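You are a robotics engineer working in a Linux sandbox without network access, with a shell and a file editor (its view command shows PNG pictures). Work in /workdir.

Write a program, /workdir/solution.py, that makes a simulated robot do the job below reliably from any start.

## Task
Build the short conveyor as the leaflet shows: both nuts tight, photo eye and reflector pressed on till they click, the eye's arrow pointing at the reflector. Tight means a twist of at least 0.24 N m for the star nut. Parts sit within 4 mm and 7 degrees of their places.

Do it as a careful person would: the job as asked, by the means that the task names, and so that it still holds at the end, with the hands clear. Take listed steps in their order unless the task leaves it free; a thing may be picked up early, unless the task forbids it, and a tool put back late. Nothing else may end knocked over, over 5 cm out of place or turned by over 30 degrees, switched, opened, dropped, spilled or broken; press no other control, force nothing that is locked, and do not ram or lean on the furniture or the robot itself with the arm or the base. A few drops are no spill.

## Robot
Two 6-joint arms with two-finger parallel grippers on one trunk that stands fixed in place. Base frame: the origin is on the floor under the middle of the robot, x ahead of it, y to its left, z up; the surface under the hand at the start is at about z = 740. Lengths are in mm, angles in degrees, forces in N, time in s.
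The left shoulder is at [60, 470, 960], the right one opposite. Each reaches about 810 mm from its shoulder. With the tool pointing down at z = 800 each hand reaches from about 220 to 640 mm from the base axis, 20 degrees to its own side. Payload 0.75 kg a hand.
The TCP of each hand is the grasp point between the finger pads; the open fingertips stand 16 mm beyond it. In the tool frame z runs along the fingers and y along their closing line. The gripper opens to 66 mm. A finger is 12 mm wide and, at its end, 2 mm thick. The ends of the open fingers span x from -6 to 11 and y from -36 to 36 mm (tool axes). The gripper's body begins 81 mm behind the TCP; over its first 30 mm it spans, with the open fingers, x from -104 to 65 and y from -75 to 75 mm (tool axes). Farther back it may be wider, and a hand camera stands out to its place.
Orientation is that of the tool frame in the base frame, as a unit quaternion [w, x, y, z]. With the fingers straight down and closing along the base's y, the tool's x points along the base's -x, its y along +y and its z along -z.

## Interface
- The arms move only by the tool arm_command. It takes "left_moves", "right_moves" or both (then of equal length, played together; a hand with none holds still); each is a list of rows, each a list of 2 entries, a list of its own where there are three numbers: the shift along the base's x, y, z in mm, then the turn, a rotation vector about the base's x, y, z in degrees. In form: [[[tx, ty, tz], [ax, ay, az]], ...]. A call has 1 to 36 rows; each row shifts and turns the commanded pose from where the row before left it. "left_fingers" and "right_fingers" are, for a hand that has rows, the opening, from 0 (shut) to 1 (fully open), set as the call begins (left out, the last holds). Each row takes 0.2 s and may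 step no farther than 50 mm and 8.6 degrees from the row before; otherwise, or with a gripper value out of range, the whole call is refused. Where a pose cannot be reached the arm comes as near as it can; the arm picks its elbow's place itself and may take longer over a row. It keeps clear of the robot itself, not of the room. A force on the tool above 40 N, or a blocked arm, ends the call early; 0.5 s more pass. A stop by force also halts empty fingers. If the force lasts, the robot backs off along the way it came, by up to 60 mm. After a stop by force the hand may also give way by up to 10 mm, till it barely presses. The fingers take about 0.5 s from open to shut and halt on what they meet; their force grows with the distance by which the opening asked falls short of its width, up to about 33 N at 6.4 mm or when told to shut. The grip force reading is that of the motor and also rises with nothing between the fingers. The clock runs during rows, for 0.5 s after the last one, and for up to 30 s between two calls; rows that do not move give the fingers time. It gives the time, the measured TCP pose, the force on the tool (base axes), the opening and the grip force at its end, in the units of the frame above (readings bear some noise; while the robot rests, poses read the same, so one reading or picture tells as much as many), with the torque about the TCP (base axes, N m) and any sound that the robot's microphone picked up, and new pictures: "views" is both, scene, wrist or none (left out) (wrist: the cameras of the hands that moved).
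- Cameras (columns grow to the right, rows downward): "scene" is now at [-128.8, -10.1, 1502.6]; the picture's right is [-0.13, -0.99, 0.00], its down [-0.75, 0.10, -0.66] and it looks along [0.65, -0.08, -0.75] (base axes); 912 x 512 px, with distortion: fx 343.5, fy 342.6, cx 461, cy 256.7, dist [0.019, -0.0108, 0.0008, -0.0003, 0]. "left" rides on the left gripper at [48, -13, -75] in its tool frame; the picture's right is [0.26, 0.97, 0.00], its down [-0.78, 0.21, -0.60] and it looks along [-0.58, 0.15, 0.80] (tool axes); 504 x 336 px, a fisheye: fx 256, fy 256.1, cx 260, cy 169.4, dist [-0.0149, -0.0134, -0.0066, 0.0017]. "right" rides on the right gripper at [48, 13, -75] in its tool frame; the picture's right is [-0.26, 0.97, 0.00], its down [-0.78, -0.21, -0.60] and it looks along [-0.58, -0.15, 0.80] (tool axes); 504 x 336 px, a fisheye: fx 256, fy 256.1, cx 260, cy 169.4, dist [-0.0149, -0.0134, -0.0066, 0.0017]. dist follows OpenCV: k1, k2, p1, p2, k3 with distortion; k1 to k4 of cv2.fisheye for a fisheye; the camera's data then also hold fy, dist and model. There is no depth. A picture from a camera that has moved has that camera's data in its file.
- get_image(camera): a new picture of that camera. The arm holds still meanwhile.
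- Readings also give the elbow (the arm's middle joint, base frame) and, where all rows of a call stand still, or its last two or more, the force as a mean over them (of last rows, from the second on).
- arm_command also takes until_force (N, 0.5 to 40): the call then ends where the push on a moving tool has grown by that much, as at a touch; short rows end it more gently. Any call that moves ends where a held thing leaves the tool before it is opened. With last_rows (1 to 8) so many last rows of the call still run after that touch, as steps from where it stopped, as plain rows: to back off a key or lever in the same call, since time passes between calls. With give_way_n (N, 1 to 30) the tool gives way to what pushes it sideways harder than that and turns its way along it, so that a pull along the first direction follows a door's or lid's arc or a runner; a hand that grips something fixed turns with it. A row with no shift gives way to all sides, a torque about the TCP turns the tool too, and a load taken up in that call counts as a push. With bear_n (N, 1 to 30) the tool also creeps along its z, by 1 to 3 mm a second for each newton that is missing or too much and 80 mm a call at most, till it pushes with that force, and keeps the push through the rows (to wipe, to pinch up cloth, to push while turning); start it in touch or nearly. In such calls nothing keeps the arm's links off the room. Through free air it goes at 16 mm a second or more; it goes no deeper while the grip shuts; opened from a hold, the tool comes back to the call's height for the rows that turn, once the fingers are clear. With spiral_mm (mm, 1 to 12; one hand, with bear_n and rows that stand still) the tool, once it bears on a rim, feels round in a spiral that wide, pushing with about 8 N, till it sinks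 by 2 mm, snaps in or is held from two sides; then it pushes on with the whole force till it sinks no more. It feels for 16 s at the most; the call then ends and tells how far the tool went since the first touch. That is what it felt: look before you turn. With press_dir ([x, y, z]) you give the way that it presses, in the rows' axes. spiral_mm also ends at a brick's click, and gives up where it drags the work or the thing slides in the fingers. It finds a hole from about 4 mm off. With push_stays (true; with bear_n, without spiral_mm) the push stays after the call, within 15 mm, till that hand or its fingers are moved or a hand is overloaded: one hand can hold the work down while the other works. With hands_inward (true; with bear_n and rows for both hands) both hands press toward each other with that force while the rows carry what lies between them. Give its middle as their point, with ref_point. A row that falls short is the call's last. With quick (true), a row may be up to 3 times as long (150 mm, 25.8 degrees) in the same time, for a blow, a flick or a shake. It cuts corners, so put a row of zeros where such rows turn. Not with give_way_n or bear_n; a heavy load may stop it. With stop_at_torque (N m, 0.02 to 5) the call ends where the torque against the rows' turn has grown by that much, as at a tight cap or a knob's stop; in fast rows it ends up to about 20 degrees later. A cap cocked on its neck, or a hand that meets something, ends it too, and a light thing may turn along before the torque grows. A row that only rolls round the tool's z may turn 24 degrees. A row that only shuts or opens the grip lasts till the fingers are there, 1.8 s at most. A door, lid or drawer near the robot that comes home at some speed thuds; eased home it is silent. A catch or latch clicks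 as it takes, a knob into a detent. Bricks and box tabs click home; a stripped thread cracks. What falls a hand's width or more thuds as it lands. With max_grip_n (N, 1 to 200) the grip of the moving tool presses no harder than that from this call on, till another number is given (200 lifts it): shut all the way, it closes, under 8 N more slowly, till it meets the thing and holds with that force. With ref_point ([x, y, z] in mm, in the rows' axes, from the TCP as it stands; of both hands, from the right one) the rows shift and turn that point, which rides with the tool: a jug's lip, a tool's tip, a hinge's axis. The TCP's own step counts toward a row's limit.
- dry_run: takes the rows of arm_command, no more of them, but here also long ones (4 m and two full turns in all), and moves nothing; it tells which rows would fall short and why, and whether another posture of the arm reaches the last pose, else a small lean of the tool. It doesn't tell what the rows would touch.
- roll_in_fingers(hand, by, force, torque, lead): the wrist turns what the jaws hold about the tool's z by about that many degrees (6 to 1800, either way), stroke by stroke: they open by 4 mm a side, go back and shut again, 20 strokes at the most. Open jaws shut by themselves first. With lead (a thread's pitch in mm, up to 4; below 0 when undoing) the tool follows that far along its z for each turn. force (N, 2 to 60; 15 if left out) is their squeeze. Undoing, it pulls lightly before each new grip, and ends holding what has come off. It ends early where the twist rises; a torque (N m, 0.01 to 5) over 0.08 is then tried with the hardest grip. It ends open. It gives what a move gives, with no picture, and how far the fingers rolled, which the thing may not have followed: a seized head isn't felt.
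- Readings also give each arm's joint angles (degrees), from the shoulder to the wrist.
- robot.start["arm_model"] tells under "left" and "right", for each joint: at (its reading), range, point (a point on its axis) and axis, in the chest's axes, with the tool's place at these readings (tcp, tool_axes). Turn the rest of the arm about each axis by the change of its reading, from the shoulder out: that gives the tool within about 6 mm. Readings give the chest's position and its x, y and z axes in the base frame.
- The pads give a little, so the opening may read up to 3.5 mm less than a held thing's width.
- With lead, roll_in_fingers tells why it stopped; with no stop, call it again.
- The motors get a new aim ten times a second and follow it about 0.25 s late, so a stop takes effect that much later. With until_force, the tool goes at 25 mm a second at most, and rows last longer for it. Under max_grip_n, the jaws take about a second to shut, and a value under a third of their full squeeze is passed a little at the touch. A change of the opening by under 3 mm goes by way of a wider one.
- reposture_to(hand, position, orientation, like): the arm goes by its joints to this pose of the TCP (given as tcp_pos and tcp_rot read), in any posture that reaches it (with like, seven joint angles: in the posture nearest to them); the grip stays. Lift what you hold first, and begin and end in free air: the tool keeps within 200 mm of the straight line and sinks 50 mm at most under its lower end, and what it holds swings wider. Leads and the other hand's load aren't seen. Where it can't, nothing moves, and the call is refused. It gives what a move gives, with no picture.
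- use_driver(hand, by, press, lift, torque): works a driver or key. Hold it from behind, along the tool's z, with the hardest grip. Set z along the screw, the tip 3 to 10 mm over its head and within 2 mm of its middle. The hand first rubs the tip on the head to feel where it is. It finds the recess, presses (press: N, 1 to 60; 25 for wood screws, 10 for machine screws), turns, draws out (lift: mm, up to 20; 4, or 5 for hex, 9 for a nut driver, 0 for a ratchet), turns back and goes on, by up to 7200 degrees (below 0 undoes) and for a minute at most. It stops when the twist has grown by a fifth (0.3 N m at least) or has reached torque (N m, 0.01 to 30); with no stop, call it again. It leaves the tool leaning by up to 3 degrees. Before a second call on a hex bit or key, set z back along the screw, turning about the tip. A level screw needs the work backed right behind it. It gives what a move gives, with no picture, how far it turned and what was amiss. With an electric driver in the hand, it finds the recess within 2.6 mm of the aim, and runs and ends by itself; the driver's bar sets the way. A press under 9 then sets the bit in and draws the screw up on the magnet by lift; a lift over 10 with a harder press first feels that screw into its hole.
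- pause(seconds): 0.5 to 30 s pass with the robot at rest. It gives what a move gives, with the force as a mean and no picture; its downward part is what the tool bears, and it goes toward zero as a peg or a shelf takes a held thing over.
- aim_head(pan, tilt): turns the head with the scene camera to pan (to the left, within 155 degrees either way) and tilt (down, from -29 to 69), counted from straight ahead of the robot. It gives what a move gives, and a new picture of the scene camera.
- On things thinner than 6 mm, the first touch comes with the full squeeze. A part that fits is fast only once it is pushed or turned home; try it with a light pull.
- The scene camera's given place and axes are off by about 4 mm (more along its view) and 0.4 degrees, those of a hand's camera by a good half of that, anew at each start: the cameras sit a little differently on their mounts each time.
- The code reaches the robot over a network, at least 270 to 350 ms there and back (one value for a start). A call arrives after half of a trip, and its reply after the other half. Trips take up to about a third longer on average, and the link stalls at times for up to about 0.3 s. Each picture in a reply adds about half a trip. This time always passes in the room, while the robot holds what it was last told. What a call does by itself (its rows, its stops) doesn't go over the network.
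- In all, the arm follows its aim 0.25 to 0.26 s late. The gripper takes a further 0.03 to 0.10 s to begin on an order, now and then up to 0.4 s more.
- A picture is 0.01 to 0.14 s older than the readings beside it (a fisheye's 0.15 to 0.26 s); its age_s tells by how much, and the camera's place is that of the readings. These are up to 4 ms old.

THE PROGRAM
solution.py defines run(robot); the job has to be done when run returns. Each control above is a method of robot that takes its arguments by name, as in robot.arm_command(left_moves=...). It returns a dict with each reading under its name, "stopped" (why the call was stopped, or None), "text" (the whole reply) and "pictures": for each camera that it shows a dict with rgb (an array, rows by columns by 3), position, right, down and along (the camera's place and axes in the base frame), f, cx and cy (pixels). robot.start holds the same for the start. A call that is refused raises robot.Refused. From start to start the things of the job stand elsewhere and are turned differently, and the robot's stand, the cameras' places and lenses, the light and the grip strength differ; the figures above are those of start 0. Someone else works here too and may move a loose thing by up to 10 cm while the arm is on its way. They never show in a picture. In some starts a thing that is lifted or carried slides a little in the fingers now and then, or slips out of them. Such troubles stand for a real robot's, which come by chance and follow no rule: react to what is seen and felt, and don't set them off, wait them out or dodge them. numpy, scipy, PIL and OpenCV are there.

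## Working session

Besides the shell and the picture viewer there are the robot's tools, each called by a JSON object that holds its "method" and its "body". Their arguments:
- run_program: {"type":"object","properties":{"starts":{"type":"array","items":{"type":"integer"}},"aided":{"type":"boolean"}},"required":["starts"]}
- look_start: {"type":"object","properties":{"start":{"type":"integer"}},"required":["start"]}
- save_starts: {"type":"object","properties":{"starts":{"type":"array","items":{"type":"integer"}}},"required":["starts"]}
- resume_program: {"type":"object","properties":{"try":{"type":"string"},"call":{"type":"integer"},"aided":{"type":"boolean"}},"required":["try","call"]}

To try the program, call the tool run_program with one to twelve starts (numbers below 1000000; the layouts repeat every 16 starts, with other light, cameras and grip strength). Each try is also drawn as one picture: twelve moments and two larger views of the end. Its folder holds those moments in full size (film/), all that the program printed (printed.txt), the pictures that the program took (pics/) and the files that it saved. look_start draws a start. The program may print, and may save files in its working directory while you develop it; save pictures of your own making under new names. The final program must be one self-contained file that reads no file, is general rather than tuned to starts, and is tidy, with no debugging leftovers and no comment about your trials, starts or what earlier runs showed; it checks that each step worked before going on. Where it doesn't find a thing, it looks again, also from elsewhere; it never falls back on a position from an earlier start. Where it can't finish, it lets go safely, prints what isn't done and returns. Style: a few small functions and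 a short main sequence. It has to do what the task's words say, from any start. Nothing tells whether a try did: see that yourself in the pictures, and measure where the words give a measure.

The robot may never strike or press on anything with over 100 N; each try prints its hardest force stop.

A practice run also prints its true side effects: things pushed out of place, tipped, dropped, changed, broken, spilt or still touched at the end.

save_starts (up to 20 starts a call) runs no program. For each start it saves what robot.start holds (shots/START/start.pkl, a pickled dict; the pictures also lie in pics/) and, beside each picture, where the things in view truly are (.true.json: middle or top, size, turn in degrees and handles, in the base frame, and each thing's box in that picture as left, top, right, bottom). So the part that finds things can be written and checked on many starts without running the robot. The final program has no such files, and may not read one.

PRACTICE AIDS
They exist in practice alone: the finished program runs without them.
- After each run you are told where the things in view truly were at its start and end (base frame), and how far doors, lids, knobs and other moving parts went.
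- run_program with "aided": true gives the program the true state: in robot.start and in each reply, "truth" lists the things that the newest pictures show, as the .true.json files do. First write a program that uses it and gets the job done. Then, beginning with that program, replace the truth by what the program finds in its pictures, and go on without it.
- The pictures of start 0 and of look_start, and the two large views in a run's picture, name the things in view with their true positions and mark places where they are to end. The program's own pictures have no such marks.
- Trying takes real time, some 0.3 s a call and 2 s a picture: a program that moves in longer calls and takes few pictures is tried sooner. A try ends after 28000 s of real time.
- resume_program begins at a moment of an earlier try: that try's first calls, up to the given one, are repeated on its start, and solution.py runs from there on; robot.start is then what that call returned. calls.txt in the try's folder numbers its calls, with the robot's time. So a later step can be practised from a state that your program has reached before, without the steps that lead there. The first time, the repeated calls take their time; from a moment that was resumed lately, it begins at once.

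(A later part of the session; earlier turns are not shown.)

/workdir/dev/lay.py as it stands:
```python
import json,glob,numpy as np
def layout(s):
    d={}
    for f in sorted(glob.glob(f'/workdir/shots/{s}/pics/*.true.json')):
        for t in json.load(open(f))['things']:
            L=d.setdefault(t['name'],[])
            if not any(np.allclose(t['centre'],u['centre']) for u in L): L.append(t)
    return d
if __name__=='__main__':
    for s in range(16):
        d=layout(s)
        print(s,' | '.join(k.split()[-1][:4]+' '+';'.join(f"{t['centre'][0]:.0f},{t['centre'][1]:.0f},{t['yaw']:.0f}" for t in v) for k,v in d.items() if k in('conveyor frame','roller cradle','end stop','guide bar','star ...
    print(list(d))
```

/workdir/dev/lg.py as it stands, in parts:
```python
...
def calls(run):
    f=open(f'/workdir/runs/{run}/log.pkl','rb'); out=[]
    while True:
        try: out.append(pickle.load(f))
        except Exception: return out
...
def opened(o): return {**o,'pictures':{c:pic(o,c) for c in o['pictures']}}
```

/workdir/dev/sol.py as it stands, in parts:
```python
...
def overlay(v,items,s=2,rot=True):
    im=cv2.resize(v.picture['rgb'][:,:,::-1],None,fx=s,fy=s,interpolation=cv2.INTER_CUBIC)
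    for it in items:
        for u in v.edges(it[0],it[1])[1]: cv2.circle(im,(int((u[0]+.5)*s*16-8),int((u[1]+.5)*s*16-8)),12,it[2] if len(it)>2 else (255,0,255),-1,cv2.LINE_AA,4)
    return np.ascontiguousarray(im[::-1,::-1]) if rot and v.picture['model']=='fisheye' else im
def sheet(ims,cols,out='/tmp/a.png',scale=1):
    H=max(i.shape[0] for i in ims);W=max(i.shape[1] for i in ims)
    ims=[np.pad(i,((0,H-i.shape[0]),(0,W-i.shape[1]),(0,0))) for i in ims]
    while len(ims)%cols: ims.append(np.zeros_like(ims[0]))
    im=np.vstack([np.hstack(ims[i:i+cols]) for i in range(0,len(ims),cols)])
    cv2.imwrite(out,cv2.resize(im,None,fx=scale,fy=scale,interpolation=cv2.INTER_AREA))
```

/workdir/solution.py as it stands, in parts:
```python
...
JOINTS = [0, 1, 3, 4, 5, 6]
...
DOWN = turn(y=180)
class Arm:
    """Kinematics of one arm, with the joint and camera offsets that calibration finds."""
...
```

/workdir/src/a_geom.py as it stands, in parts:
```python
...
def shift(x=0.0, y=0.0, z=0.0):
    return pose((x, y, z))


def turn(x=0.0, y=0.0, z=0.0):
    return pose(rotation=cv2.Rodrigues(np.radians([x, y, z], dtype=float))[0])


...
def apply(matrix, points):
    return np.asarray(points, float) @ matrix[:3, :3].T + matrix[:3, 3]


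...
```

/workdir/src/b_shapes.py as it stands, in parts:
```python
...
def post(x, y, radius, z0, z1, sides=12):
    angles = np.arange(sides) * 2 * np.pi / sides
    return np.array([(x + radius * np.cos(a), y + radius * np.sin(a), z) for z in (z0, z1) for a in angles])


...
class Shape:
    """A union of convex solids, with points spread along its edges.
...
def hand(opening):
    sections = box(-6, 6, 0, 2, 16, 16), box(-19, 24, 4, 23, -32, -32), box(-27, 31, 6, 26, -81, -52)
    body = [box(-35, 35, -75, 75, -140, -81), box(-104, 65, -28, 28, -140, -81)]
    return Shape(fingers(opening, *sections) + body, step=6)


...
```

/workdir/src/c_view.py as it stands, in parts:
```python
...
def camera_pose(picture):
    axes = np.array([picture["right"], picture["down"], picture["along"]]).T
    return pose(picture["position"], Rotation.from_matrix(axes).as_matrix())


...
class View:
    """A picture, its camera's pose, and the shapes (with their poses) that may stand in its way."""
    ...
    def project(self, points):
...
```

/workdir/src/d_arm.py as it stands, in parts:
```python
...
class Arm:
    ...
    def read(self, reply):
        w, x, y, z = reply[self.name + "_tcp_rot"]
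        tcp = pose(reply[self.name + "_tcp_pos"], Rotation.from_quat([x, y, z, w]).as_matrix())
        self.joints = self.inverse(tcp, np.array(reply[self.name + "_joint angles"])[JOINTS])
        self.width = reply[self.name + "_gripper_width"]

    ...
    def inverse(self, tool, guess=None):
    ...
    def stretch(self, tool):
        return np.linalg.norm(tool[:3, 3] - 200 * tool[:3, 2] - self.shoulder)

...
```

```bash
cd /workdir && cat src/c_view.py src/d_arm.py src/e_bench.py
```

```text
# ---------------------------------------------------------------- pictures

PAINTS = {  # ranges of hue, saturation and value, once the picture is scaled to the bench's green
    "green": ((75, 155), (0.11, 0.36), (0.1, 0.7)),
    "blue": ((195, 235), (0.33, 1), (0.1, 9)),
    "teal": ((156, 192), (0.33, 1), (0.08, 9)),
    "yellow": ((37, 62), (0.5, 1), (0.15, 9)),
    "orange": ((14, 35), (0.62, 1), (0.2, 9)),
    "red": ((-15, 14), (0.4, 1), (0.12, 9)),
    "white": ((-60, 88), (0, 0.24), (0.3, 9)),
    "grey": ((-60, 300), (0, 0.125), (0, 9)),
}


def camera_pose(picture):
    axes = np.array([picture["right"], picture["down"], picture["along"]]).T
    return pose(picture["position"], Rotation.from_matrix(axes).as_matrix())


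def sample(image, uv, method=cv2.INTER_LINEAR):
    return cv2.remap(image, uv.astype(np.float32), None, method)


class View:
    """A picture, its camera's pose, and the shapes (with their poses) that may stand in its way."""

    def __init__(self, picture, camera, blockers=()):
        self.picture, self.camera, self.blockers = picture, camera, list(blockers)
        self.rgb = picture["rgb"].astype(np.float32)

    def project(self, points):
        x, y, z = np.moveaxis(apply(inv(self.camera), points), -1, 0)
        k = self.picture["dist"]
        if self.picture["model"] == "fisheye":
            radius = np.hypot(x, y) + 1e-9
            angle = np.minimum(np.arctan2(radius, z), 1.4)
            scale = angle * np.polyval([k[3], k[2], k[1], k[0], 1], angle ** 2) / radius
            u, v = x * scale, y * scale
        else:
            x, y = x / np.maximum(z, 1), y / np.maximum(z, 1)
            r2 = np.minimum(x * x + y * y, 3)
            scale = np.polyval([k[4], k[1], k[0], 1], r2)
            u = x * scale + 2 * k[2] * x * y + k[3] * (r2 + 2 * x * x)
            v = y * scale + 2 * k[3] * x * y + k[2] * (r2 + 2 * y * y)
        return np.stack([self.picture["f"] * u + self.picture["cx"], self.picture["fy"] * v + self.picture["cy"]], -1)

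    def shows(self, points):
        """Which of the points lie in the picture, with nothing known before them."""
        uv, (height, width) = self.project(points), self.rgb.shape[:2]
        seen = ((uv > 3) & (uv < (width - 4, height - 4))).all(1)
        if self.picture["model"] == "fisheye":
            seen &= np.hypot(*(uv - (self.picture["cx"], self.picture["cy"])).T) < 250
        for shape, place in self.blockers:
            back = inv(place)
            seen[seen] = ~shape.hides(apply(back, self.camera[:3, 3]), apply(back, points[seen]), margin=1.0)
        return seen

    def edges(self, shape, place):
        """The shape's visible edge points, their pixels and the edges' normals there."""
        eye = apply(inv(place), self.camera[:3, 3])
        rays = eye - shape.points
        seen = shape.sharp | (((rays * shape.first).sum(1) > 0) ^ ((rays * shape.second).sum(1) > 0))
        seen[seen] = self.shows(apply(place, shape.points[seen]))
        seen[seen] = ~shape.hides(eye, shape.points[seen])
        points = shape.points[seen]
        uv = self.project(apply(place, points))
        along = unit(self.project(apply(place, points + 0.1 * shape.along[seen])) - uv)
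        return points, uv, along[:, ::-1] * (-1, 1)

    def nearest_edges(self, uv, normals, reach):
        """Offsets along the normals to the likeliest edge within reach, and how clear that edge is."""
        steps = np.arange(-reach - 0.5, reach + 0.6, 0.5)
        lines = uv[:, None] + steps[:, None] * normals[:, None]
        beside = (normals[:, ::-1] * (1, -1))[:, None]
        profile = sum(sample(self.rgb, lines + k * beside, cv2.INTER_CUBIC) for k in (-1, 0, 1)) / 3
        slope, steps = np.linalg.norm(profile[:, 2:] - profile[:, :-2], axis=2), steps[2:-2]
        before, at, after = slope[:, :-2], slope[:, 1:-1], slope[:, 2:]
        peaks = at * ((at >= before) & (at >= after) & (at > 4))
        best = np.arange(len(uv)), np.argmax(np.sqrt(peaks) * np.exp(-1.4 * (steps / reach) ** 2), axis=1)
        fine = 0.25 * (before - after)[best] / np.minimum((before - 2 * at + after)[best], -1e-6)
        return steps[best[1]] + fine.clip(-1, 1), np.minimum(peaks[best] / 30, 1)

    def fit(self, shape, place, spread, reaches=(6, 4, 3, 2, 2)):
        """Moves the shape onto the picture's edges; spread tells how far off the place may be, axis by axis.

        Gives the new place and the share of its edge points that were found.
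        """
        prior, start = 10 / np.array(spread, float) ** 2, place
        for reach in reaches:
            points, uv, normals = self.edges(shape, place)
            if len(points) < 12:
                return start, 0.0
            offsets, clear = self.nearest_edges(uv, normals, reach)
            slopes = np.array([((self.project(apply(stepped(place, 0.01 * axis), points)) - uv) * normals).sum(1)
                               for axis in np.eye(6)]).T / 0.01
            step, back = np.zeros(6), step_between(place, start)
            for scale in (reach, reach / 2, reach / 4, reach / 5):
                weighted = slopes.T * clear / (1 + ((offsets - slopes @ step) / scale) ** 2)
                step = np.linalg.solve(weighted @ slopes + np.diag(prior), weighted @ offsets + prior * back)
            place = stepped(place, step)
        return place, np.mean((np.abs(offsets - slopes @ step) < 0.7) & (clear > 0))

    def aligned(self, shape, place):
        """The place that suits the picture's edges best if the camera's axes are off by some degrees."""
        points, _, normals = self.edges(shape, place)
        smooth = cv2.GaussianBlur(self.rgb, (0, 0), 1.5)
        gradient = (cv2.Sobel(smooth, -1, 1, 0) + 1j * cv2.Sobel(smooth, -1, 0, 1)) / 8
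        field = (gradient ** 2).sum(2) / ((np.abs(gradient) ** 2).sum(2) + 30)
        points, wanted = points[::2], (normals[::2] @ (1, -1j)) ** 2

        def agreement(trial):
            u, v = self.project(apply(trial, points)).round().astype(int).T
            return (field[v.clip(0, field.shape[0] - 1), u.clip(0, field.shape[1] - 1)] * wanted).real.sum()

        swings = itertools.product(np.arange(-8, 8.1, 0.6), np.arange(-8, 8.1, 0.6), range(-4, 5, 2))
        return max((self.camera @ turn(*swing) @ inv(self.camera) @ place for swing in swings), key=agreement)

    def hsv(self):
        pixels = cv2.blur(self.rgb, (5, 5)).reshape(-1, 3)
        greenness = pixels[:, 1] / (pixels[:, [0, 2]].max(1) + 25)
        bench = np.median(pixels[greenness >= np.percentile(greenness, 90)], axis=0)
        hsv = cv2.cvtColor(self.rgb / bench * np.float32([0.415, 0.5, 0.405]), cv2.COLOR_RGB2HSV)
        hsv[..., 0] = (hsv[..., 0] + 60) % 360 - 60
        return hsv

    def painted(self, paint):
        low, high = np.array(PAINTS[paint]).T
        mask = ((self.hsv >= low) & (self.hsv <= high)).all(2)
        if paint == "grey":
            mask |= self.hsv[..., 2] < 0.2
        if paint == "white":
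            mask |= (self.hsv[..., 2] > 0.72) & (self.hsv[..., 1] < 0.24)
        return mask.astype(np.float32)

    def covered(self, things):
        """A mask of the pixels that the shapes, with their poses, cover."""
        mask = np.zeros(self.rgb.shape[:2], np.uint8)
        for shape, place in things:
            for solid in shape.solids:
                points = np.vstack([solid, *((np.roll(solid, k, 0) + solid) / 2 for k in (1, 2, 4))])
                points = apply(place, points)
                points = points[(points - self.camera[:3, 3]) @ self.camera[:3, 2] > 0]
                if len(points) > 2:
                    cv2.fillConvexPoly(mask, cv2.convexHull(self.project(points).round().astype(np.int32)), 1)
        return mask

    def open(self):
        """A mask of the pixels in which the bench and what is sought on it may show."""
        mask = 1 - cv2.dilate(self.covered(self.blockers), np.ones((3, 3)))
        if self.picture["model"] == "fisheye":
            mask &= cv2.circle(mask * 0, (int(self.picture["cx"]), int(self.picture["cy"])), 255, 1, -1)
        return mask.astype(np.float32)

    def match(self, kind, centre, radius, rests, yaws):
        """For each rest, the (score, place) near the centre at which the kind's patch covers its colour best."""
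        eye, size = self.camera[:3, 3], np.linalg.norm(np.vstack(kind.patch)[:, :2], axis=1).max()
        level = BENCH + apply(rests[0], np.vstack(kind.patch))[:, 2].mean()
        cell = max(0.7 * np.linalg.norm(eye - (*centre, level)) / self.picture["f"], size / 70)
        half, span = int((size + 55) / cell), int(radius / cell)
        steps = np.arange(-half - span, half + span + 1) * cell
        uv = self.project(np.stack(np.broadcast_arrays(centre[0] + steps, centre[1] + steps[:, None], level), -1))
        seen, colour = sample(self.open, uv), sample(self.painted(kind.paint) * self.open, uv)
        if colour.sum() * cell ** 2 < 100:
            return []
        found = []
        for rest in rests:
            trials = []
            for yaw in yaws:
                inside = np.zeros((2 * half + 1,) * 2, np.float32)
                for solid in kind.patch:
                    rays = apply(on_bench(*centre, yaw) @ rest, solid) - eye
                    flat = (eye[:2] + rays[:, :2] * (level - eye[2]) / rays[:, 2:] - centre) / cell + half
                    cv2.fillConvexPoly(inside, cv2.convexHull(np.int32(flat * 16)), 1, shift=4)
                ring = cv2.dilate(inside, np.ones((9, 9))) - inside
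                hit, area, spill = (cv2.matchTemplate(image, template, cv2.TM_CCORR)
                                    for image, template in ((colour, inside), (seen, inside), (colour, ring)))
                _, score, _, at = cv2.minMaxLoc(hit / (0.85 * area + spill + 0.15 * inside.sum()))
                trials.append((score, on_bench(*(centre + (np.array(at) - span) * cell), yaw) @ rest))
            found.append(max(trials, key=first))
        return found

    def find(self, kind, centre, radius, rests=None):
        """The (score, place) of the part of this kind that lies within the radius of the centre."""
        rests, best = rests or kind.rests(), (0.0, None)
        step = 20 if kind.shape.radius < 60 else 9
        for rest, (score, place) in zip(rests, self.match(kind, centre, radius, rests, range(0, 360, step))):
            yaw = heading((place @ inv(rest))[:3, 0]) + np.linspace(-0.6, 0.6, 7) * step
            score, place = max(self.match(kind, place[:2, 3], 12, [rest], yaw), key=first, default=(0, place))
            best = max(best, (score - 0.06 * (rest is not rests[0]), place), key=first)
        return best


# ---------------------------------------------------------------- arms

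JOINTS = [0, 1, 3, 4, 5, 6]
PLAY = np.array([0.18, 0.95, 0.35, 0.15, 0.2, 0.2])  # how far friction lets each joint trail its command


class Arm:
    """Kinematics of one arm, with the joint and camera offsets that calibration finds."""

    def __init__(self, name, start):
        model, chest = start["arm_model"][name], np.array(start["chest position"])
        self.name = name
        self.at = np.array(model["at"])[JOINTS]
        self.axes = unit(np.array(model["axis"])[JOINTS])
        self.points = np.array(model["point"])[JOINTS] + chest
        self.home = pose(model["tcp"] + chest, Rotation.from_matrix(np.array(model["tool_axes"]).T).as_matrix())
        self.shoulder = self.points[1]
        self.offsets, self.slack = np.zeros(6), np.zeros(6)
        self.read(start)
        self.mount = inv(self.tool) @ camera_pose(start["pictures"][name])

    def read(self, reply):
        w, x, y, z = reply[self.name + "_tcp_rot"]
        tcp = pose(reply[self.name + "_tcp_pos"], Rotation.from_quat([x, y, z, w]).as_matrix())
        self.joints = self.inverse(tcp, np.array(reply[self.name + "_joint angles"])[JOINTS])
        self.width = reply[self.name + "_gripper_width"]

    @property
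    def tool(self):
        return self.forward(self.joints + self.offsets)

    def forward(self, joints, jacobian=False):
        moved, columns = np.eye(4), []
        for angle, axis, point in zip(joints - self.at, self.axes, self.points):
            columns.append((moved[:3, :3] @ axis, apply(moved, point)))
            moved = moved @ shift(*point) @ turn(*(axis * angle)) @ shift(*-point)
        tool = moved @ self.home
        if not jacobian:
            return tool
        return tool, np.array([np.r_[np.radians(np.cross(a, tool[:3, 3] - p)), a] for a, p in columns]).T

    def inverse(self, tool, guess=None):
        if guess is None:
            base = heading(tool[:3, 3] - 200 * tool[:3, 2] - self.shoulder)
            mirror = np.sign(self.axes[0, 2])
            guess = [mirror * base, 30, 70, 0, 80, mirror * (base - heading(tool[:3, 1]) + 90)]
        joints = np.array(guess, float)
        for _ in range(25):
            now, jacobian = self.forward(joints, True)
            step = np.linalg.solve(jacobian.T @ jacobian + 1e-3 * np.eye(6), jacobian.T @ step_between(now, tool))
            joints += step * min(1, 20 / (np.abs(step).max() + 1e-9))
            if np.abs(step).max() < 0.002:
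                break
        return wrap(joints)

    def stretch(self, tool):
        return np.linalg.norm(tool[:3, 3] - 200 * tool[:3, 2] - self.shoulder)

    def commands(self, goals, speed):
        """Commanded poses, one for each row, through the goals; each joint's command leads it by its play."""
        joints, slack = self.joints, self.slack
        path = [self.forward(joints + slack)]
        for goal in goals:
            aim = self.inverse(goal) - self.offsets
            lead = np.where(np.abs(aim - joints) > 0.06, PLAY * np.sign(aim - joints), slack)
            begin, last = joints + slack, aim + lead
            a, b = path[-1][:3, 3], self.forward(last)[:3, 3]
            rows = int(np.ceil(max(np.linalg.norm(b - a) / speed, np.abs(last - begin)[[0, 3, 4, 5]].sum() / 6, 1)))
            for t in np.arange(1, rows + 1) / rows:
                path.append(pose(a + t * (b - a), self.forward(begin + t * (last - begin))[:3, :3]))
            joints, slack = aim, lead
        return path


class Hands:
    """Sends moves to the robot and keeps the arms' readings."""

    def __init__(self, robot):
        self.robot, self.reply = robot, robot.start
        self.left, self.right = self.arms = [Arm(name, robot.start) for name in ("left", "right")]

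    def note(self, reply):
        self.reply = reply
        for arm in self.arms:
            arm.read(reply)
        return reply

    def send(self, paths, fingers=None, still=0, **options):
        """Plays a path of commanded poses for each arm; the options hold for the last call."""
        steps = {arm: [step_between(a, b) for a, b in zip(path, path[1:])] for arm, path in paths.items()}
        count = max(map(len, steps.values())) + still
        before = {arm: arm.joints for arm in paths}
        for begin in range(0, count, 36):
            call = dict(options) if begin + 36 >= count else {}
            for arm, rows in steps.items():
                rows = (rows + [np.zeros(6)] * count)[begin:min(begin + 36, count)]
                call[arm.name + "_moves"] = [[row[:3].tolist(), row[3:].tolist()] for row in rows]
                if fingers is not None:
                    call[arm.name + "_fingers"] = float(np.clip(fingers / 66, 0, 1))
            if self.note(self.robot.arm_command(**call))["stopped"]:
                break
        for arm, path in paths.items():
            arm.slack = np.clip(arm.inverse(path[-1]) - arm.joints, -PLAY, PLAY)
        return self.reply

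    def move(self, arm, *goals, speed=40, **options):
        return self.send({arm: arm.commands(goals, speed)}, **options)


# ---------------------------------------------------------------- the bench

CELL = 4.0
GRID = np.stack(np.meshgrid(np.arange(120, 1100, CELL), np.arange(-900, 900, CELL), [BENCH], indexing="ij"), -1)[:, :, 0]


def signed_distance(mask):
    """How far each cell of a map lies outside the mask; inside it, below zero."""
    mask = mask.astype(np.uint8)
    return CELL * (cv2.distanceTransform(1 - mask, cv2.DIST_L2, 5) - cv2.distanceTransform(mask, cv2.DIST_L2, 5))


def cells(points):
    index = ((points[..., :2] - GRID[0, 0, :2]) / CELL).round().astype(int).clip(0, np.array(GRID.shape[:2]) - 1)
    return index[..., 0], index[..., 1]


def filled(mask):
    return cv2.fillConvexPoly(np.zeros(mask.shape, np.uint8), cv2.convexHull(cv2.findNonZero(np.uint8(mask))), 1)


def blobs(mask, smallest):
    """The connected pieces of a mask with at least so many pixels, the largest first."""
    _, labels, stats, _ = cv2.connectedComponentsWithStats(np.uint8(mask))
    return [labels == k + 1 for k in np.argsort(-stats[1:, 4]) if stats[k + 1, 4] >= smallest]


def bench_top(view):
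    """The pixels of the scene picture that show the bench and what lies on it, less the leaflet."""
    green = cv2.morphologyEx(view.painted("green"), cv2.MORPH_OPEN, np.ones((3, 3)))
    top = filled(np.any(blobs(green, 0.25 * blobs(green, 1)[0].sum()), axis=0))
    paper = view.painted("white") * (view.hsv[..., 2] > 0.6)
    for sheet in blobs(cv2.morphologyEx(paper, cv2.MORPH_CLOSE, np.ones((3, 3))), 1500):
        if (filled(sheet) & (1 - top)).sum() > 1000:
            top &= 1 - cv2.dilate(filled(sheet), np.ones((3, 3)))
    return top


def search_bench(view, kind):
    """The best (score, place) of a kind anywhere on the bench."""
    colour = sample(view.painted(kind.paint) * view.open, view.project(GRID))
    tiles = [(colour[i:i + 60, j:j + 60].sum(), GRID[i, j, :2] + 30 * CELL)
             for i in range(20, 200, 60) for j in range(15, 420, 60)]
    step = 30 if kind.shape.radius < 60 else 10
    yaws = range(0, 360 if kind is FRAME else 180, step)
    rough = [found for amount, centre in tiles if amount > 3
             for found in view.match(kind, centre, 190 if kind is FRAME else 130, kind.rests()[:1], yaws)]
    return max((view.find(kind, place[:2, 3], 30) for _, place in sorted(rough, key=first)[-2:]),
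               key=first, default=(0.0, None))


def find_frame(view):
    """The frame's place, from its blue end and its edges."""
    _, place = search_bench(view, FRAME)
    if place is None:
        return None
    end = BLUE_BAR.mean(0)
    fits = [view.fit(FRAME.shape, place @ shift(*end) @ half @ shift(*-end), (9, 9, 2, 0.3, 0.3, 4), (4, 4, 3, 2, 2))
            for half in HALF_TURNS]
    return max(fits, key=lambda fit: fit[1])[0]


def find_parts(view, wanted):
    """Places for so many parts of each kind; what is found is left out of the further search."""
    found = []
    for kind, count in wanted.items():
        for _ in range(count):
            score, place = search_bench(view, kind)
            if score < 0.3:
                break
            view.open = view.open * (1 - view.covered([(kind.shape, place)]))
            found.append((kind, place, score))
    return found
```

```bash
cd /workdir && cat dev/rec.py dev/lg.py dev/sol.py dev/x_drag.py dev/x_collect.py && python3 dev/lay.py
```

```text
# ---- dev recorder
import pickle as _pk, time as _tm
np.set_printoptions(precision=1, suppress=True, linewidth=170)
class Rec:
    def __init__(s,robot):
        s.r=robot; s.start=robot.start; s.Refused=robot.Refused; s.f=open('log.pkl','wb'); s.n=0; s.tag=''; s.t=0
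        s.put('start',{},robot.start)
    def put(s,name,kw,out):
        o=dict(out)
        o['pictures']={c:{**p,'rgb':cv2.imencode('.png',p['rgb'])[1]} for c,p in (out.get('pictures') or {}).items()}
        _pk.dump((s.n,s.tag,name,kw,o),s.f); s.f.flush(); s.t=out.get('time_s',s.t)
    def __getattr__(s,name):
        def call(**kw):
            out=getattr(s.r,name)(**kw); s.n+=1; s.put(name,kw,out); return out
        return call
_L=[]
def log(*a):
    if not _L: _L.append(open('dev.txt','w'))
    print(*a,file=_L[0],flush=True)
import pickle,cv2,numpy as np
def calls(run):
    f=open(f'/workdir/runs/{run}/log.pkl','rb'); out=[]
    while True:
        try: out.append(pickle.load(f))
        except Exception: return out
def pic(o,c):
    p=dict(o['pictures'][c])
    if p['rgb'].ndim<3: p['rgb']=cv2.imdecode(p['rgb'],1)
    return p
def opened(o): return {**o,'pictures':{c:pic(o,c) for c in o['pictures']}}
import glob,sys,os,time,json,pickle
sys.path.insert(0,'/workdir/dev')
for _f in sorted(glob.glob('/workdir/src/[a-z]_*.py')):
    exec(compile(open(_f).read(),_f,'exec'))
from lg import *
np.set_printoptions(precision=2, suppress=True, linewidth=170)
def overlay(v,items,s=2,rot=True):
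    im=cv2.resize(v.picture['rgb'][:,:,::-1],None,fx=s,fy=s,interpolation=cv2.INTER_CUBIC)
    for it in items:
        for u in v.edges(it[0],it[1])[1]: cv2.circle(im,(int((u[0]+.5)*s*16-8),int((u[1]+.5)*s*16-8)),12,it[2] if len(it)>2 else (255,0,255),-1,cv2.LINE_AA,4)
    return np.ascontiguousarray(im[::-1,::-1]) if rot and v.picture['model']=='fisheye' else im
def sheet(ims,cols,out='/tmp/a.png',scale=1):
    H=max(i.shape[0] for i in ims);W=max(i.shape[1] for i in ims)
    ims=[np.pad(i,((0,H-i.shape[0]),(0,W-i.shape[1]),(0,0))) for i in ims]
    while len(ims)%cols: ims.append(np.zeros_like(ims[0]))
    im=np.vstack([np.hstack(ims[i:i+cols]) for i in range(0,len(ims),cols)])
    cv2.imwrite(out,cv2.resize(im,None,fx=scale,fy=scale,interpolation=cv2.INTER_AREA))
def park(hands):
    hands.send({a:a.commands([shift(200,a.shoulder[1]*1.2,1050)@turn(z=np.sign(a.shoulder[1])*20)@DOWN],40) for a in hands.arms},fingers=66)
def st(hands,tag):
    o=hands.reply
    print(tag,o['stopped'],*[f"| {a.tool[:3,3]} F{np.array(o[a.name+'_wrist_force'])} w{a.width}" for a in hands.arms])
def run(robot):
    robot=Rec(robot); hands=Hands(robot)
    t=[t for t in robot.start['truth'] if 'frame' in t['name']][0]; a=np.array([*t['centre'][:2],t['yaw']])
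    b=np.array([450,a[1]-50,-140.])
    G={hands.left:shift(-76,-82,45)@turn(y=-15)@DOWN,hands.right:shift(166,-82,45)@turn(z=180)@DOWN}
    F=on_bench(*a)
    hands.send({h:h.commands([shift(z=70)@F@g],30) for h,g in G.items()},fingers=50); st(hands,'over')
    for k in range(2): hands.send({h:h.commands([shift(z=40)@F@g],30) for h,g in G.items()})
    for k in range(2): hands.send({h:h.commands([F@g],15) for h,g in G.items()}); st(hands,'down')
    hands.send({h:[h.forward(h.joints+h.slack)] for h in G},fingers=0,still=5); st(hands,'grip')
    for part in range(3):
        ts=np.linspace(part/3,(part+1)/3,13)[1:]
        hands.send({h:h.commands([shift(z=4)@on_bench(*(a+(b-a)*t))@g for t in ts],40) for h,g in G.items()}); st(hands,'drag')
    hands.send({h:[h.forward(h.joints+h.slack)] for h in G},fingers=45,still=4); st(hands,'open')
    hands.send({h:h.commands([shift(z=100)@h.tool],30) for h in G}); park(hands)
    robot.aim_head(pan=0,tilt=50)
def park(hands):
    hands.send({a:a.commands([shift(200,a.shoulder[1]*1.2,1050)@turn(z=np.sign(a.shoulder[1])*20)@DOWN],40) for a in hands.arms},fingers=66)
def run(robot):
    robot=Rec(robot); hands=Hands(robot); t0=_tm.time()
    park(hands); robot.tag='scene'
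    o=hands.note(robot.aim_head(pan=0,tilt=50))
    t=[t for t in o['truth'] if 'frame' in t['name']][0]; c=np.array([*t['centre'][:2],BENCH+40])
    for arm in hands.arms:
        side=np.sign(arm.shoulder[1]); robot.tag='tour'
        for k,(dy,swing,lean,dist) in enumerate([(60,0,0,270),(40,50,10,230),(100,-45,5,210),(70,20,30,300),(130,-10,-12,190)]):
            aim=c+[-40,side*dy,0]; R=turn(z=heading(aim-arm.shoulder)+side*swing)@turn(y=-lean)@DOWN
            cam=R@arm.mount; look=cam[:3,:3]@unit(np.array([0,-.15,1]))
            goal=shift(*(aim-dist*look-cam[:3,3]))@R
            goal[2,3]=max(goal[2,3],870)
            while arm.stretch(goal)>560: goal=shift(*(5*unit((arm.shoulder-goal[:3,3])*[1,1,0])))@goal
            path=[goal] if k else [shift(z=80)@goal,goal]
            hands.move(arm,*path,still=2,views='wrist')
            log(arm.name,k,goal[:3,3],arm.joints,'err',step_between(goal,arm.tool),hands.reply['stopped'])
        robot.tag='servo'
        for k in range(3):
            hands.move(arm,goal,still=1); log('  again',step_between(goal,arm.tool))
        rng=np.random.default_rng(0)
        for k in range(3):
            g=stepped(goal,rng.normal(0,1,6)*[3,3,3,1,1,1])
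            for j in range(3):
                hands.move(arm,g,still=1); log('  small',j,step_between(g,arm.tool))
        hands.move(arm,shift(z=80)@goal); park(hands)
    print('real',_tm.time()-t0,'sim',robot.t)
0 fram 544,-78,-88 | stop 562,-453,79 | bar 297,-46,-89;349,-111,90 | nut 473,-308,-145;553,-305,-129 | eye 307,-379,30 | refl 318,-445,81 | crad 486,266,-93
1 fram 512,47,-88 | stop 653,-296,148 | bar 302,69,-88;351,14,-88 | nut 436,-217,-5;525,-202,-173 | eye 304,-257,-46 | refl 418,-281,-67 | crad 544,393,-86
2 fram 543,-73,-95 | stop 616,-459,89 | bar 301,-76,-87;364,-75,-88 | nut 482,-345,-123;387,-388,-104 | eye 353,-309,-64 | refl 430,-522,-19 | crad 515,250,-76
3 fram 527,35,-89 | stop 696,-314,-136 | bar 309,-37,-87;360,14,-91 | nut 368,-229,88;466,-290,-156 | eye 535,-234,68 | refl 357,-302,29
4 fram 494,-22,-90 | stop 532,-348,21 | bar 268,-59,-90;341,-12,-86 | nut 443,-274,67;448,-331,-24 | eye 381,-343,70 | refl 360,-448,-3
5 fram 544,3,-99 | stop 512,-344,-41 | bar 305,191,87;364,34,92 | nut 317,-200,-91;368,-199,171 | eye 350,-288,16 | refl 386,-437,-155 | crad 510,387,-116
6 fram 470,30,-90 | stop 642,-82,-174 | bar 273,-68,91;317,11,-90 | nut 469,-221,-160;512,-335,-105 | eye 350,-224,155 | refl 368,-348,6 | crad 436,363,-98
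7 fram 542,4,-87 | stop 551,-223,-91 | bar 306,-33,-84;388,-16,-89 | nut 597,-318,123;532,-323,113 | eye 347,-310,-107 | refl 359,-405,-35
8 fram 547,82,-87 | stop 507,-248,-178 | bar 303,48,-88;356,63,-94 | nut 560,-210,127;452,-298,-86 | eye 373,-176,150 | refl 420,-366,-73 | crad 471,395,-83
9 fram 529,-42,-88 | stop 559,-389,163 | bar 314,-76,-90;371,-78,-89 | nut 467,-297,-167;415,-495,-130 | eye 357,-314,-148 | refl 311,-389,20
10 fram 551,73,-86 | stop 603,-225,108 | bar 311,89,-85;381,94,-92 | nut 516,-143,83;464,-325,-85 | eye 479,-236,-6 | refl 443,-158,144 | crad 516,412,-87
11 fram 521,-28,-87 | stop 696,-294,113 | bar 294,18,-89;348,-66,-86 | nut 563,-288,-19;538,-391,-34 | eye 449,-308,-6 | refl 375,-352,28 | crad 459,327,-83
12 fram 550,26,-91 | stop 676,-338,57 | bar 310,-59,86;394,26,-90 | nut 406,-312,-64;471,-404,21 | eye 339,-270,92 | refl 314,-351,100 | crad 451,375,-87
13 fram 524,110,-93 | stop 392,-347,-166 | bar 291,147,93;352,132,-85 | nut 625,-158,-126;616,-286,131 | eye 326,-97,-76 | refl 320,-160,-170 | crad 562,419,-82
14 fram 624,-51,88 | stop 790,-355,62 | bar 412,-62,-84;467,-76,-90 | nut 514,-311,-115;572,-349,81 | eye 451,-297,-116 | refl 496,-492,-144 | crad 590,281,-79
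15 fram 534,-6,-89 | stop 477,-475,176 | bar 309,40,-89;370,-21,-91 | nut 497,-230,112;421,-400,51 | eye 479,-346,-71 | refl 343,-380,177 | crad 530,331,-103
['conveyor frame', 'plain roller', 'brake roller', 'end stop', 'guide bar', 'star nut', 'photo eye', 'reflector', 'roller cradle']
```

View /workdir/start0/pics/000_scene.png

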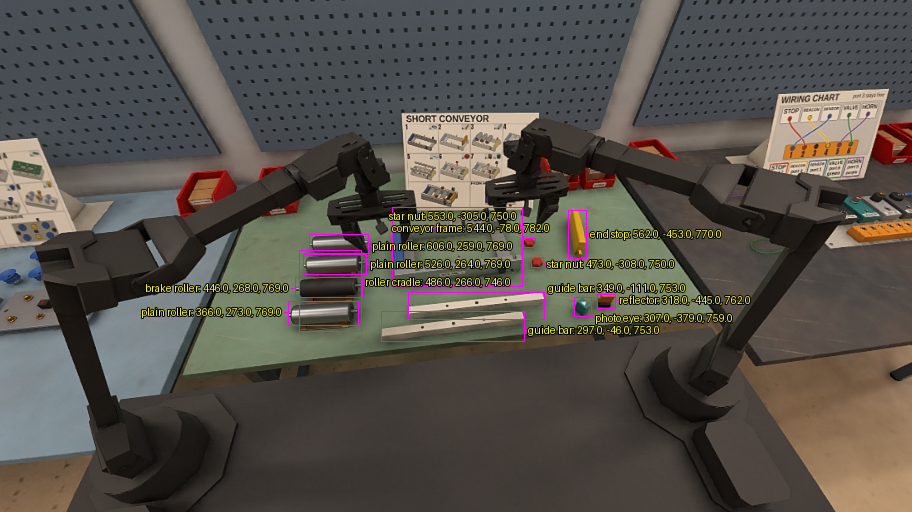

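```bash
cd /workdir && cat dev/t10.py dev/t11.py dev/t13.py; ls runs/009_start7 runs/009_start7/*; cat shots/0/pics/*scene*.true.json | head -c 3500
```

```text
from sol import *
res={}
for s in (0,1,2,3,4,5,6,7,8,9,13,14):
    L=calls(f'008_start{s}'); st=opened(L[0][4]); arms={n:Arm(n,st) for n in('left','right')}
    o=[c[4] for c in L if c[1]=='scene'][0]; t=[t for t in o['truth'] if 'frame' in t['name']][0]; F=on_bench(*t['centre'][:2],t['yaw'])
    obs=[]; sc=[]; t0=time.time()
    for n,tag,name,kw,o in L:
        if tag=='tour' and o['pictures']:
            a=arms[list(o['pictures'])[0]]; a.read(o); v=View(pic(o,a.name),a.tool@a.mount,[(Shape(hand_solids(a.width)[:2],step=20),a.tool)])
            M,q=v.fit(FRAME,v.aligned(FRAME,F),[30]*3+[10]*3,(8,6,4,3,2,2)); sc.append(q)
            obs.append((a,a.joints,inv(v.camera)@M))
    def resid(x,only=False):
        r=[]
        for a,q,M in obs:
            k=3+12*(a.name=='right')
            seen=a.forward(q+x[k:k+6])@a.mount@from_twist(x[k+6:k+12])@M
            aim=shift(*(inv(M)@[0,0,200,1])[:2],40)
            r.append(step_between(on_bench(*x[:3])@aim,seen@aim))
        if only: return np.array(r)
        return np.r_[(np.array(r)/[.6,.6,.6,.15,.15,.15]).ravel(),x[3:]/([3]*6+[2,2,2,.3,.3,.3])[0:12].__mul__(2)]
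    x=least_squares(resid,np.r_[t['centre'][:2],t['yaw'],np.zeros(24)],loss='soft_l1').x
    print(s,'score',np.round(sc,2),'rms',np.sqrt((resid(x,True)**2).mean(0)),'F-truth',x[:3]-[*t['centre'][:2],t['yaw']],round(time.time()-t0,1))
    print('    L',x[3:15],' R',x[15:])
from sol import *
import ds
q=dict(x0=-5.,x1=6.,t=2.,y0=0.,xa=-17.,xb=19.,yi=3.6,yo=19.,xa2=-17.,xb2=19.,zt=16.)
def solids(q,w):
    f=np.array([(q['x0'],q['y0'],q['zt']),(q['x1'],q['y0'],q['zt']),(q['x0'],q['y0']+q['t'],q['zt']),(q['x1'],q['y0']+q['t'],q['zt']),(q['xa'],q['yi'],-25),(q['xb'],q['yi'],-25),(q['xa2'],q['yo'],-25),(q['xb2'],q['yo'],-25)])+(0,w/2,0)
    return f
E=[(0,1),(0,2),(1,3),(2,3),(0,4),(1,5),(2,6),(3,7)]
views=[];k=0
def nominal(n):
    g=-1 if n=='left' else 1
    R=Rotation.from_matrix(np.array([[-.2588*g,.9659,0],[-.7755,-.2078*g,-.5962],[-.5759,-.1543*g,.8028]]).T).as_matrix(); return pose((48,13*g,-75),R)
for s in (0,1):
    P=ds.load(f'006_start{s}')
    for n in('left','right'):
        for p in P:
            if p['tag']=='fing' and p['cam']==n and p['o'][n+'_gripper_width']>8: views.append((k,p,nominal(n),p['o'][n+'_gripper_width']))
        k+=1
for s in (2,3,4,5,6,7,8,9,13,14):
    st=opened(calls(f'008_start{s}')[0][4])
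    for n in('left','right'):
        a=Arm(n,st); views.append((k,st['pictures'][n],nominal(n),st[n+'_gripper_width'])); k+=1
        if s==2: print(twist(inv(nominal(n))@a.mount))
keys=['x0','x1','y0','xa','xb','yi','yo','xa2','xb2','zt']; x=np.r_[[q[c] for c in keys],np.zeros(6*k)]
def pts(x,w,sel):
    f=solids({**q,**dict(zip(keys,x))},w); out=[]
    for g in (1,-1):
        for a,b in E:
            n=12 if b>3 else (6 if (a,b) in((0,1),(2,3)) else 0)
            for t in (np.arange(n)+.5)/max(n,1): out.append(np.r_[(f[a]+(f[b]-f[a])*t)*(1,g,1),unit(f[b]-f[a])*(1,g,1)])
    return np.array(out)[sel]
for R in (12,10,8,6,4,3,3,2,2,2):
    data=[]
    for i,p,M,w in views:
        v=View(p,M@from_twist(x[len(keys)+6*i:][:6])); P=pts(x,w,slice(None)); uv=v.project(P[:,:3]); n=unit(v.project(P[:,:3]+.1*P[:,3:])-uv)[:,::-1]*(-1,1)
        f=solids({**q,**dict(zip(keys,x))},w); f2=np.vstack([f,f[4:]+(f[4:]-f[:4])*.3]); m=np.zeros((336*4,504*4),np.uint8)
        for g in (1,-1):
            dense=np.vstack([f2[a]+(f2[b]-f2[a])*np.linspace(0,1,12)[:,None] for a in range(12) for b in range(a)])*(1,g,1)
        sh=Shape([f2,f2*(1,-1,1)],step=50); eye=v.camera[:3,3]; side=unit(np.cross(P[:,:3]-eye,P[:,3:]))*.4
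        far=lambda Q:eye+(Q-eye)*3
        sil=sh.hides(eye,far(P[:,:3]+side))^sh.hides(eye,far(P[:,:3]-side))
        off,c=v.nearest_edges(uv[sil],n[sil],R); data.append((i,p,M,w,sil,uv[sil],n[sil],off,np.sqrt(c)))
    def part(x,d):
        i,p,M,w,sil,uv,n,off,c=d; v=View.__new__(View); v.picture=p; v.camera=M@from_twist(x[len(keys)+6*i:][:6])
        return ((v.project(pts(x,w,sil)[:,:3])-uv)*n).sum(1)-off
    H=np.diag(np.r_[np.ones(len(keys))*(100 if R>8 else .01),np.tile(1/np.array([2,2,2,.25,.25,.25])**2,k)]); b=-np.diag(H)*np.r_[np.zeros(len(keys)),x[len(keys):]]; rs=[]
    for d in data:
        ix=np.r_[np.arange(len(keys)),len(keys)+6*d[0]+np.arange(6)]; r=part(x,d); J=np.array([(part(x+.01*np.eye(len(x))[j],d)-r)/.01 for j in ix]).T
        W=d[-1]/(1+(r/(R/3))**2); H[np.ix_(ix,ix)]+=J.T*W@J; b[ix]-=J.T*W@r; rs.append(np.abs(r[d[-1]>0]))
    x+=np.linalg.solve(H,b); print(R,np.median(np.concatenate(rs)).round(2),dict(zip(keys,x.round(2).tolist()))) if R<3 else 0
print(x[len(keys):].reshape(-1,6).round(1)[:10])
ims=[]
for j in (1,3,22,23):
    i,p,M,w=views[j]; v=View(p,M@from_twist(x[len(keys)+6*i:][:6])); f=solids({**q,**dict(zip(keys,x))},w)
    ims.append(overlay(v,[(Shape([f,f*(1,-1,1)],step=1,crease=-2),np.eye(4)),(Shape(hand_solids(w)[:2],step=1,crease=-2),np.eye(4),(0,255,255))],1.5))
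sheet(ims,2)
from sol import *
ims=[]
NM={'frame':'conveyor frame'}
for s in map(int,sys.argv[1:]):
    L=calls(f'008_start{s}'); o=[c[4] for c in L if c[1]=='scene'][0]; p=pic(o,'scene'); v=View(p,camera_pose(p)); t0=time.time()
    top=bench_top(v); v.open=v.open*top; F=find_frame(v); v.open=v.open*(1-cv2.dilate(v.covered([(FRAME.shape,F)]),np.ones((3,3))))
    found=[(FRAME,F,1)]+find_parts(v,{k:n for k,n in KIT.items() if k is not FRAME}); out=[]
    for k,P,sc in found:
        t=min((t for t in o['truth'] if k.name in t['name'] and 'cradle' not in t['name']),key=lambda t:np.linalg.norm(t['centre'][:2]-P[:2,3]))
        m=360 if k is FRAME else 60 if k is NUT else 180
        d=P[:2,3]-t['centre'][:2]; out.append(f"{k.name.split()[-1][:3]} {sc:.2f} {d[0]:.0f},{d[1]:.0f},{(heading(P[:3,0])-t['yaw']+m/2)%m-m/2:.0f}{'' if P[2,2]>.9 else ' TIP'}")
    print(s,len(found),round(time.time()-t0),'|'.join(out))
    im=overlay(v,[(k.shape,P) for k,P,_ in found],1.5); im[cv2.resize(top,im.shape[1::-1])==0]//=2; ims.append(im[200:620,230:1130])
sheet(ims[:4],2)
runs/009_start7/calls.txt
runs/009_start7/film.png
runs/009_start7/log.pkl
runs/009_start7/printed.txt
runs/009_start7/solution.py

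runs/009_start7:
calls.txt
film
film.png
log.pkl
pics
printed.txt
solution.py

runs/009_start7/film:
00_0s.png
01_7s.png
02_7s.png
03_14s.png
04_21s.png
05_21s.png
06_27s.png
07_27s.png
08_36s.png
09_37s.png
10_37s.png
11_37s.png

runs/009_start7/pics:
000_left.json
000_left.png
000_right.json
000_right.png
000_scene.json
000_scene.png
018_scene.json
018_scene.png
{"time_s": 0.0, "things": [{"name": "conveyor frame", "centre": [544.0, -78.0, 782.0], "size": [350.0, 232.0, 84.0], "yaw": -88.0, "tilt": 0, "foot_top_z": [740.0, 824.0], "box": [392, 207, 522, 286]}, {"name": "plain roller", "centre": [366.0, 273.0, 769.0], "size": [48.0, 48.0, 170.0], "yaw": -3.0, "tilt": 90, "foot_top_z": [745.0, 793.0], "box": [288, 301, 358, 325]}, {"name": "plain roller", "centre": [526.0, 264.0, 769.0], "size": [48.0, 48.0, 170.0], "yaw": -3.0, "tilt": 90, "foot_top_z": [745.0, 793.0], "box": [303, 254, 366, 274]}, {"name": "plain roller", "centre": [606.0, 259.0, 769.0], "size": [48.0, 48.0, 170.0], "yaw": -3.0, "tilt": 90, "foot_top_z": [745.0, 793.0], "box": [309, 234, 368, 253]}, {"name": "brake roller", "centre": [446.0, 268.0, 769.0], "size": [48.0, 48.0, 170.0], "yaw": -3.0, "tilt": 90, "foot_top_z": [745.0, 793.0], "box": [295, 277, 362, 297]}, {"name": "end stop", "centre": [562.0, -453.0, 770.0], "size": [20.0, 170.0, 60.0], "yaw": 79.0, "tilt": 0, "foot_top_z": [740.0, 800.0], "box": [568, 210, 586, 258]}, {"name": "guide bar", "centre": [297.0, -46.0, 753.0], "size": [350.0, 20.0, 26.0], "yaw": -89.0, "tilt": 0, "foot_top_z": [740.0, 766.0], "box": [381, 311, 524, 341]}, {"name": "guide bar", "centre": [349.0, -111.0, 753.0], "size": [350.0, 20.0, 26.0], "yaw": 90.0, "tilt": 0, "foot_top_z": [740.0, 766.0], "box": [408, 292, 544, 319]}, {"name": "star nut", "centre": [473.0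, -308.0, 750.0], "size": [32.0, 32.0, 20.0], "yaw": -145.0, "tilt": 0, "foot_top_z": [740.0, 760.0], "box": [531, 257, 543, 267]}, {"name": "star nut", "centre": [553.0, -305.0, 750.0], "size": [32.0, 32.0, 20.0], "yaw": -129.0, "tilt": 0, "foot_top_z": [740.0, 760.0], "box": [523, 238, 535, 247]}, {"name": "photo eye", "centre": [307.0, -379.0, 759.0], "size": [28.0, 20.0, 38.0], "yaw": 30.0, "tilt": 0, "foot_top_z": [740.0, 778.0], "box": [574, 297, 591, 316]}, {"name": "reflector", "centre": [318.0, -445.0, 762.0], "size": [34.0, 20.0, 44.0], "yaw": 81.0, "tilt": 0, "foot_top_z": [740.0, 784.0], "box": [597, 294, 615, 308]}, {"name": "roller cradle", "centre": [486.0, 266.0, 746.0], "size": [120.0, 300.0, 12.0], "yaw": -93.0, "tilt": 0, "foot_top_z": [740.0, 752.0], "box": [299, 250, 361, 331]}]}
```

```bash
cd /workdir && cat > dev/t14.py <<'E'
from sol import *
L=calls('008_start0'); st=opened(L[0][4])
for n in ('left','right'):
    a=Arm(n,st); print(np.array(st['arm_model'][n]['range'])[JOINTS].tolist()); print(a.points.tolist() and a.points, a.at)
    for T in (shift(450,a.shoulder[1],800)@DOWN, shift(450,a.shoulder[1],800)@turn(z=40)@DOWN, shift(450,a.shoulder[1],800)@turn(x=30)@DOWN,shift(700,a.shoulder[1],780)@turn(y=-55)@DOWN,shift(270,a.shoulder[1],760)@DOWN): print(a.inverse(T),a.stretch(T))
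ims=[]
for s,k in ((0,0),(3,0)):
    st=opened(calls(f'008_start{s}')[0][4]); p=st['pictures']['scene']; v=View(p,camera_pose(p)); 
    items=[(hand(66),Arm(n,st).tool) for n in('left','right')]
    body=Shape([box(-200,180,-560,560,800,830)]+[post(60,y,r,830,z) for y in(-470,470) for r,z in((135,840),(80,900))],step=10)
    if s==0: ims.append(overlay(v,items+[(body,np.eye(4),(0,255,255))],1.2))
sheet(ims,1)
E
python3 dev/t14.py
```

```text
[[-175.0, 175.0], [-104.0, 70.0], [2.0, 178.0], [-175.0, 175.0], [-105.0, 126.0], [-175.0, 175.0]]
[[  60.1  470.   911.8]
 [  60.1  470.   959.9]
 [ 168.5  322.6 1205. ]
 [ 286.7  161.7 1215.8]
 [ 345.9   81.2 1221.2]
 [ 345.    82.4 1116.5]] [53.68 25.51 61.39  0.02 93.93 53.56]
[  0.    23.91 110.59   0.    45.55  -0.04] 391.9566557669355
[ -0.01  23.91 110.6    0.04  45.54  39.92] 391.9566557669355
[ 14.36  29.2  107.9  -35.41  56.68  37.79] 402.7394134846344
[  0.    49.51  86.19   0.02 -10.65  -0.06] 480.5115007822064
[  0.01  10.59 150.68   0.    18.78  -0.03] 209.90002382086573
[[-175.0, 175.0], [-104.0, 70.0], [2.0, 178.0], [-175.0, 175.0], [-105.0, 126.0], [-175.0, 175.0]]
[[  60.1 -470.   911.9]
 [  60.1 -470.   959.9]
 [ 141.7 -398.9 1246. ]
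 [ 292.1 -268.  1229.9]
 [ 367.2 -202.6 1221.9]
 [ 366.1 -203.2 1117.2]] [41.05  9.5  85.1   0.14 86.07 40.84]
[ -0.    23.93 110.58  -0.    45.53  -0.04] 391.9566557669355
[  0.    23.93 110.58  -0.04  45.52 -40.01] 391.9566557669355
[-14.36  29.22 107.88  35.41  56.67 -37.88] 402.7394134846344
[ -0.    49.54  86.17  -0.02 -10.66  -0.02] 480.5115007822064
[ -0.01  10.62 150.67   0.    18.75  -0.05] 209.90002382086573
```

View /tmp/a.png

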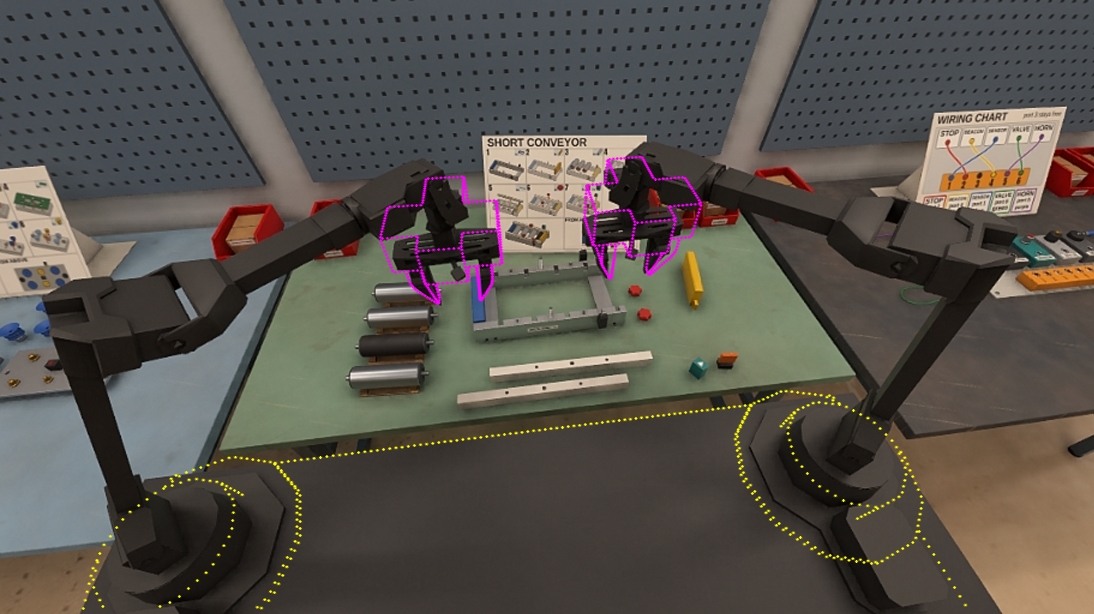

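```bash
cd /workdir && cat > dev/t14.py <<'E'
from sol import *
ims=[]
for run,sel in (('008_start0',0),('008_start0','scene')):
    L=calls(run); o=opened(L[0][4]) if sel==0 else opened([c[4] for c in L if c[1]=='scene'][0]); st=opened(L[0][4]); p=o['pictures']['scene']; v=View(p,camera_pose(p))
    for n in ('left','right'):
        a=Arm(n,st); a.read(o); u=v.project(apply(a.tool,[[0,0,-80]]))[0].astype(int)
        im=p['rgb'][max(u[1]-60,0):u[1]+60,max(u[0]-70,0):u[0]+70,::-1]; ims.append(cv2.resize((255*(im/255)**.55).astype(np.uint8),None,fx=3,fy=3,interpolation=cv2.INTER_CUBIC))
im=cv2.imread('runs/009_start7/film/04_21s.png'); print(im.shape); ims.append(cv2.resize((255*(im/255)**.6).astype(np.uint8),(420,300)))
sheet(ims[:4],2)
E
python3 dev/t14.py
```

```text
(400, 640, 3)
```

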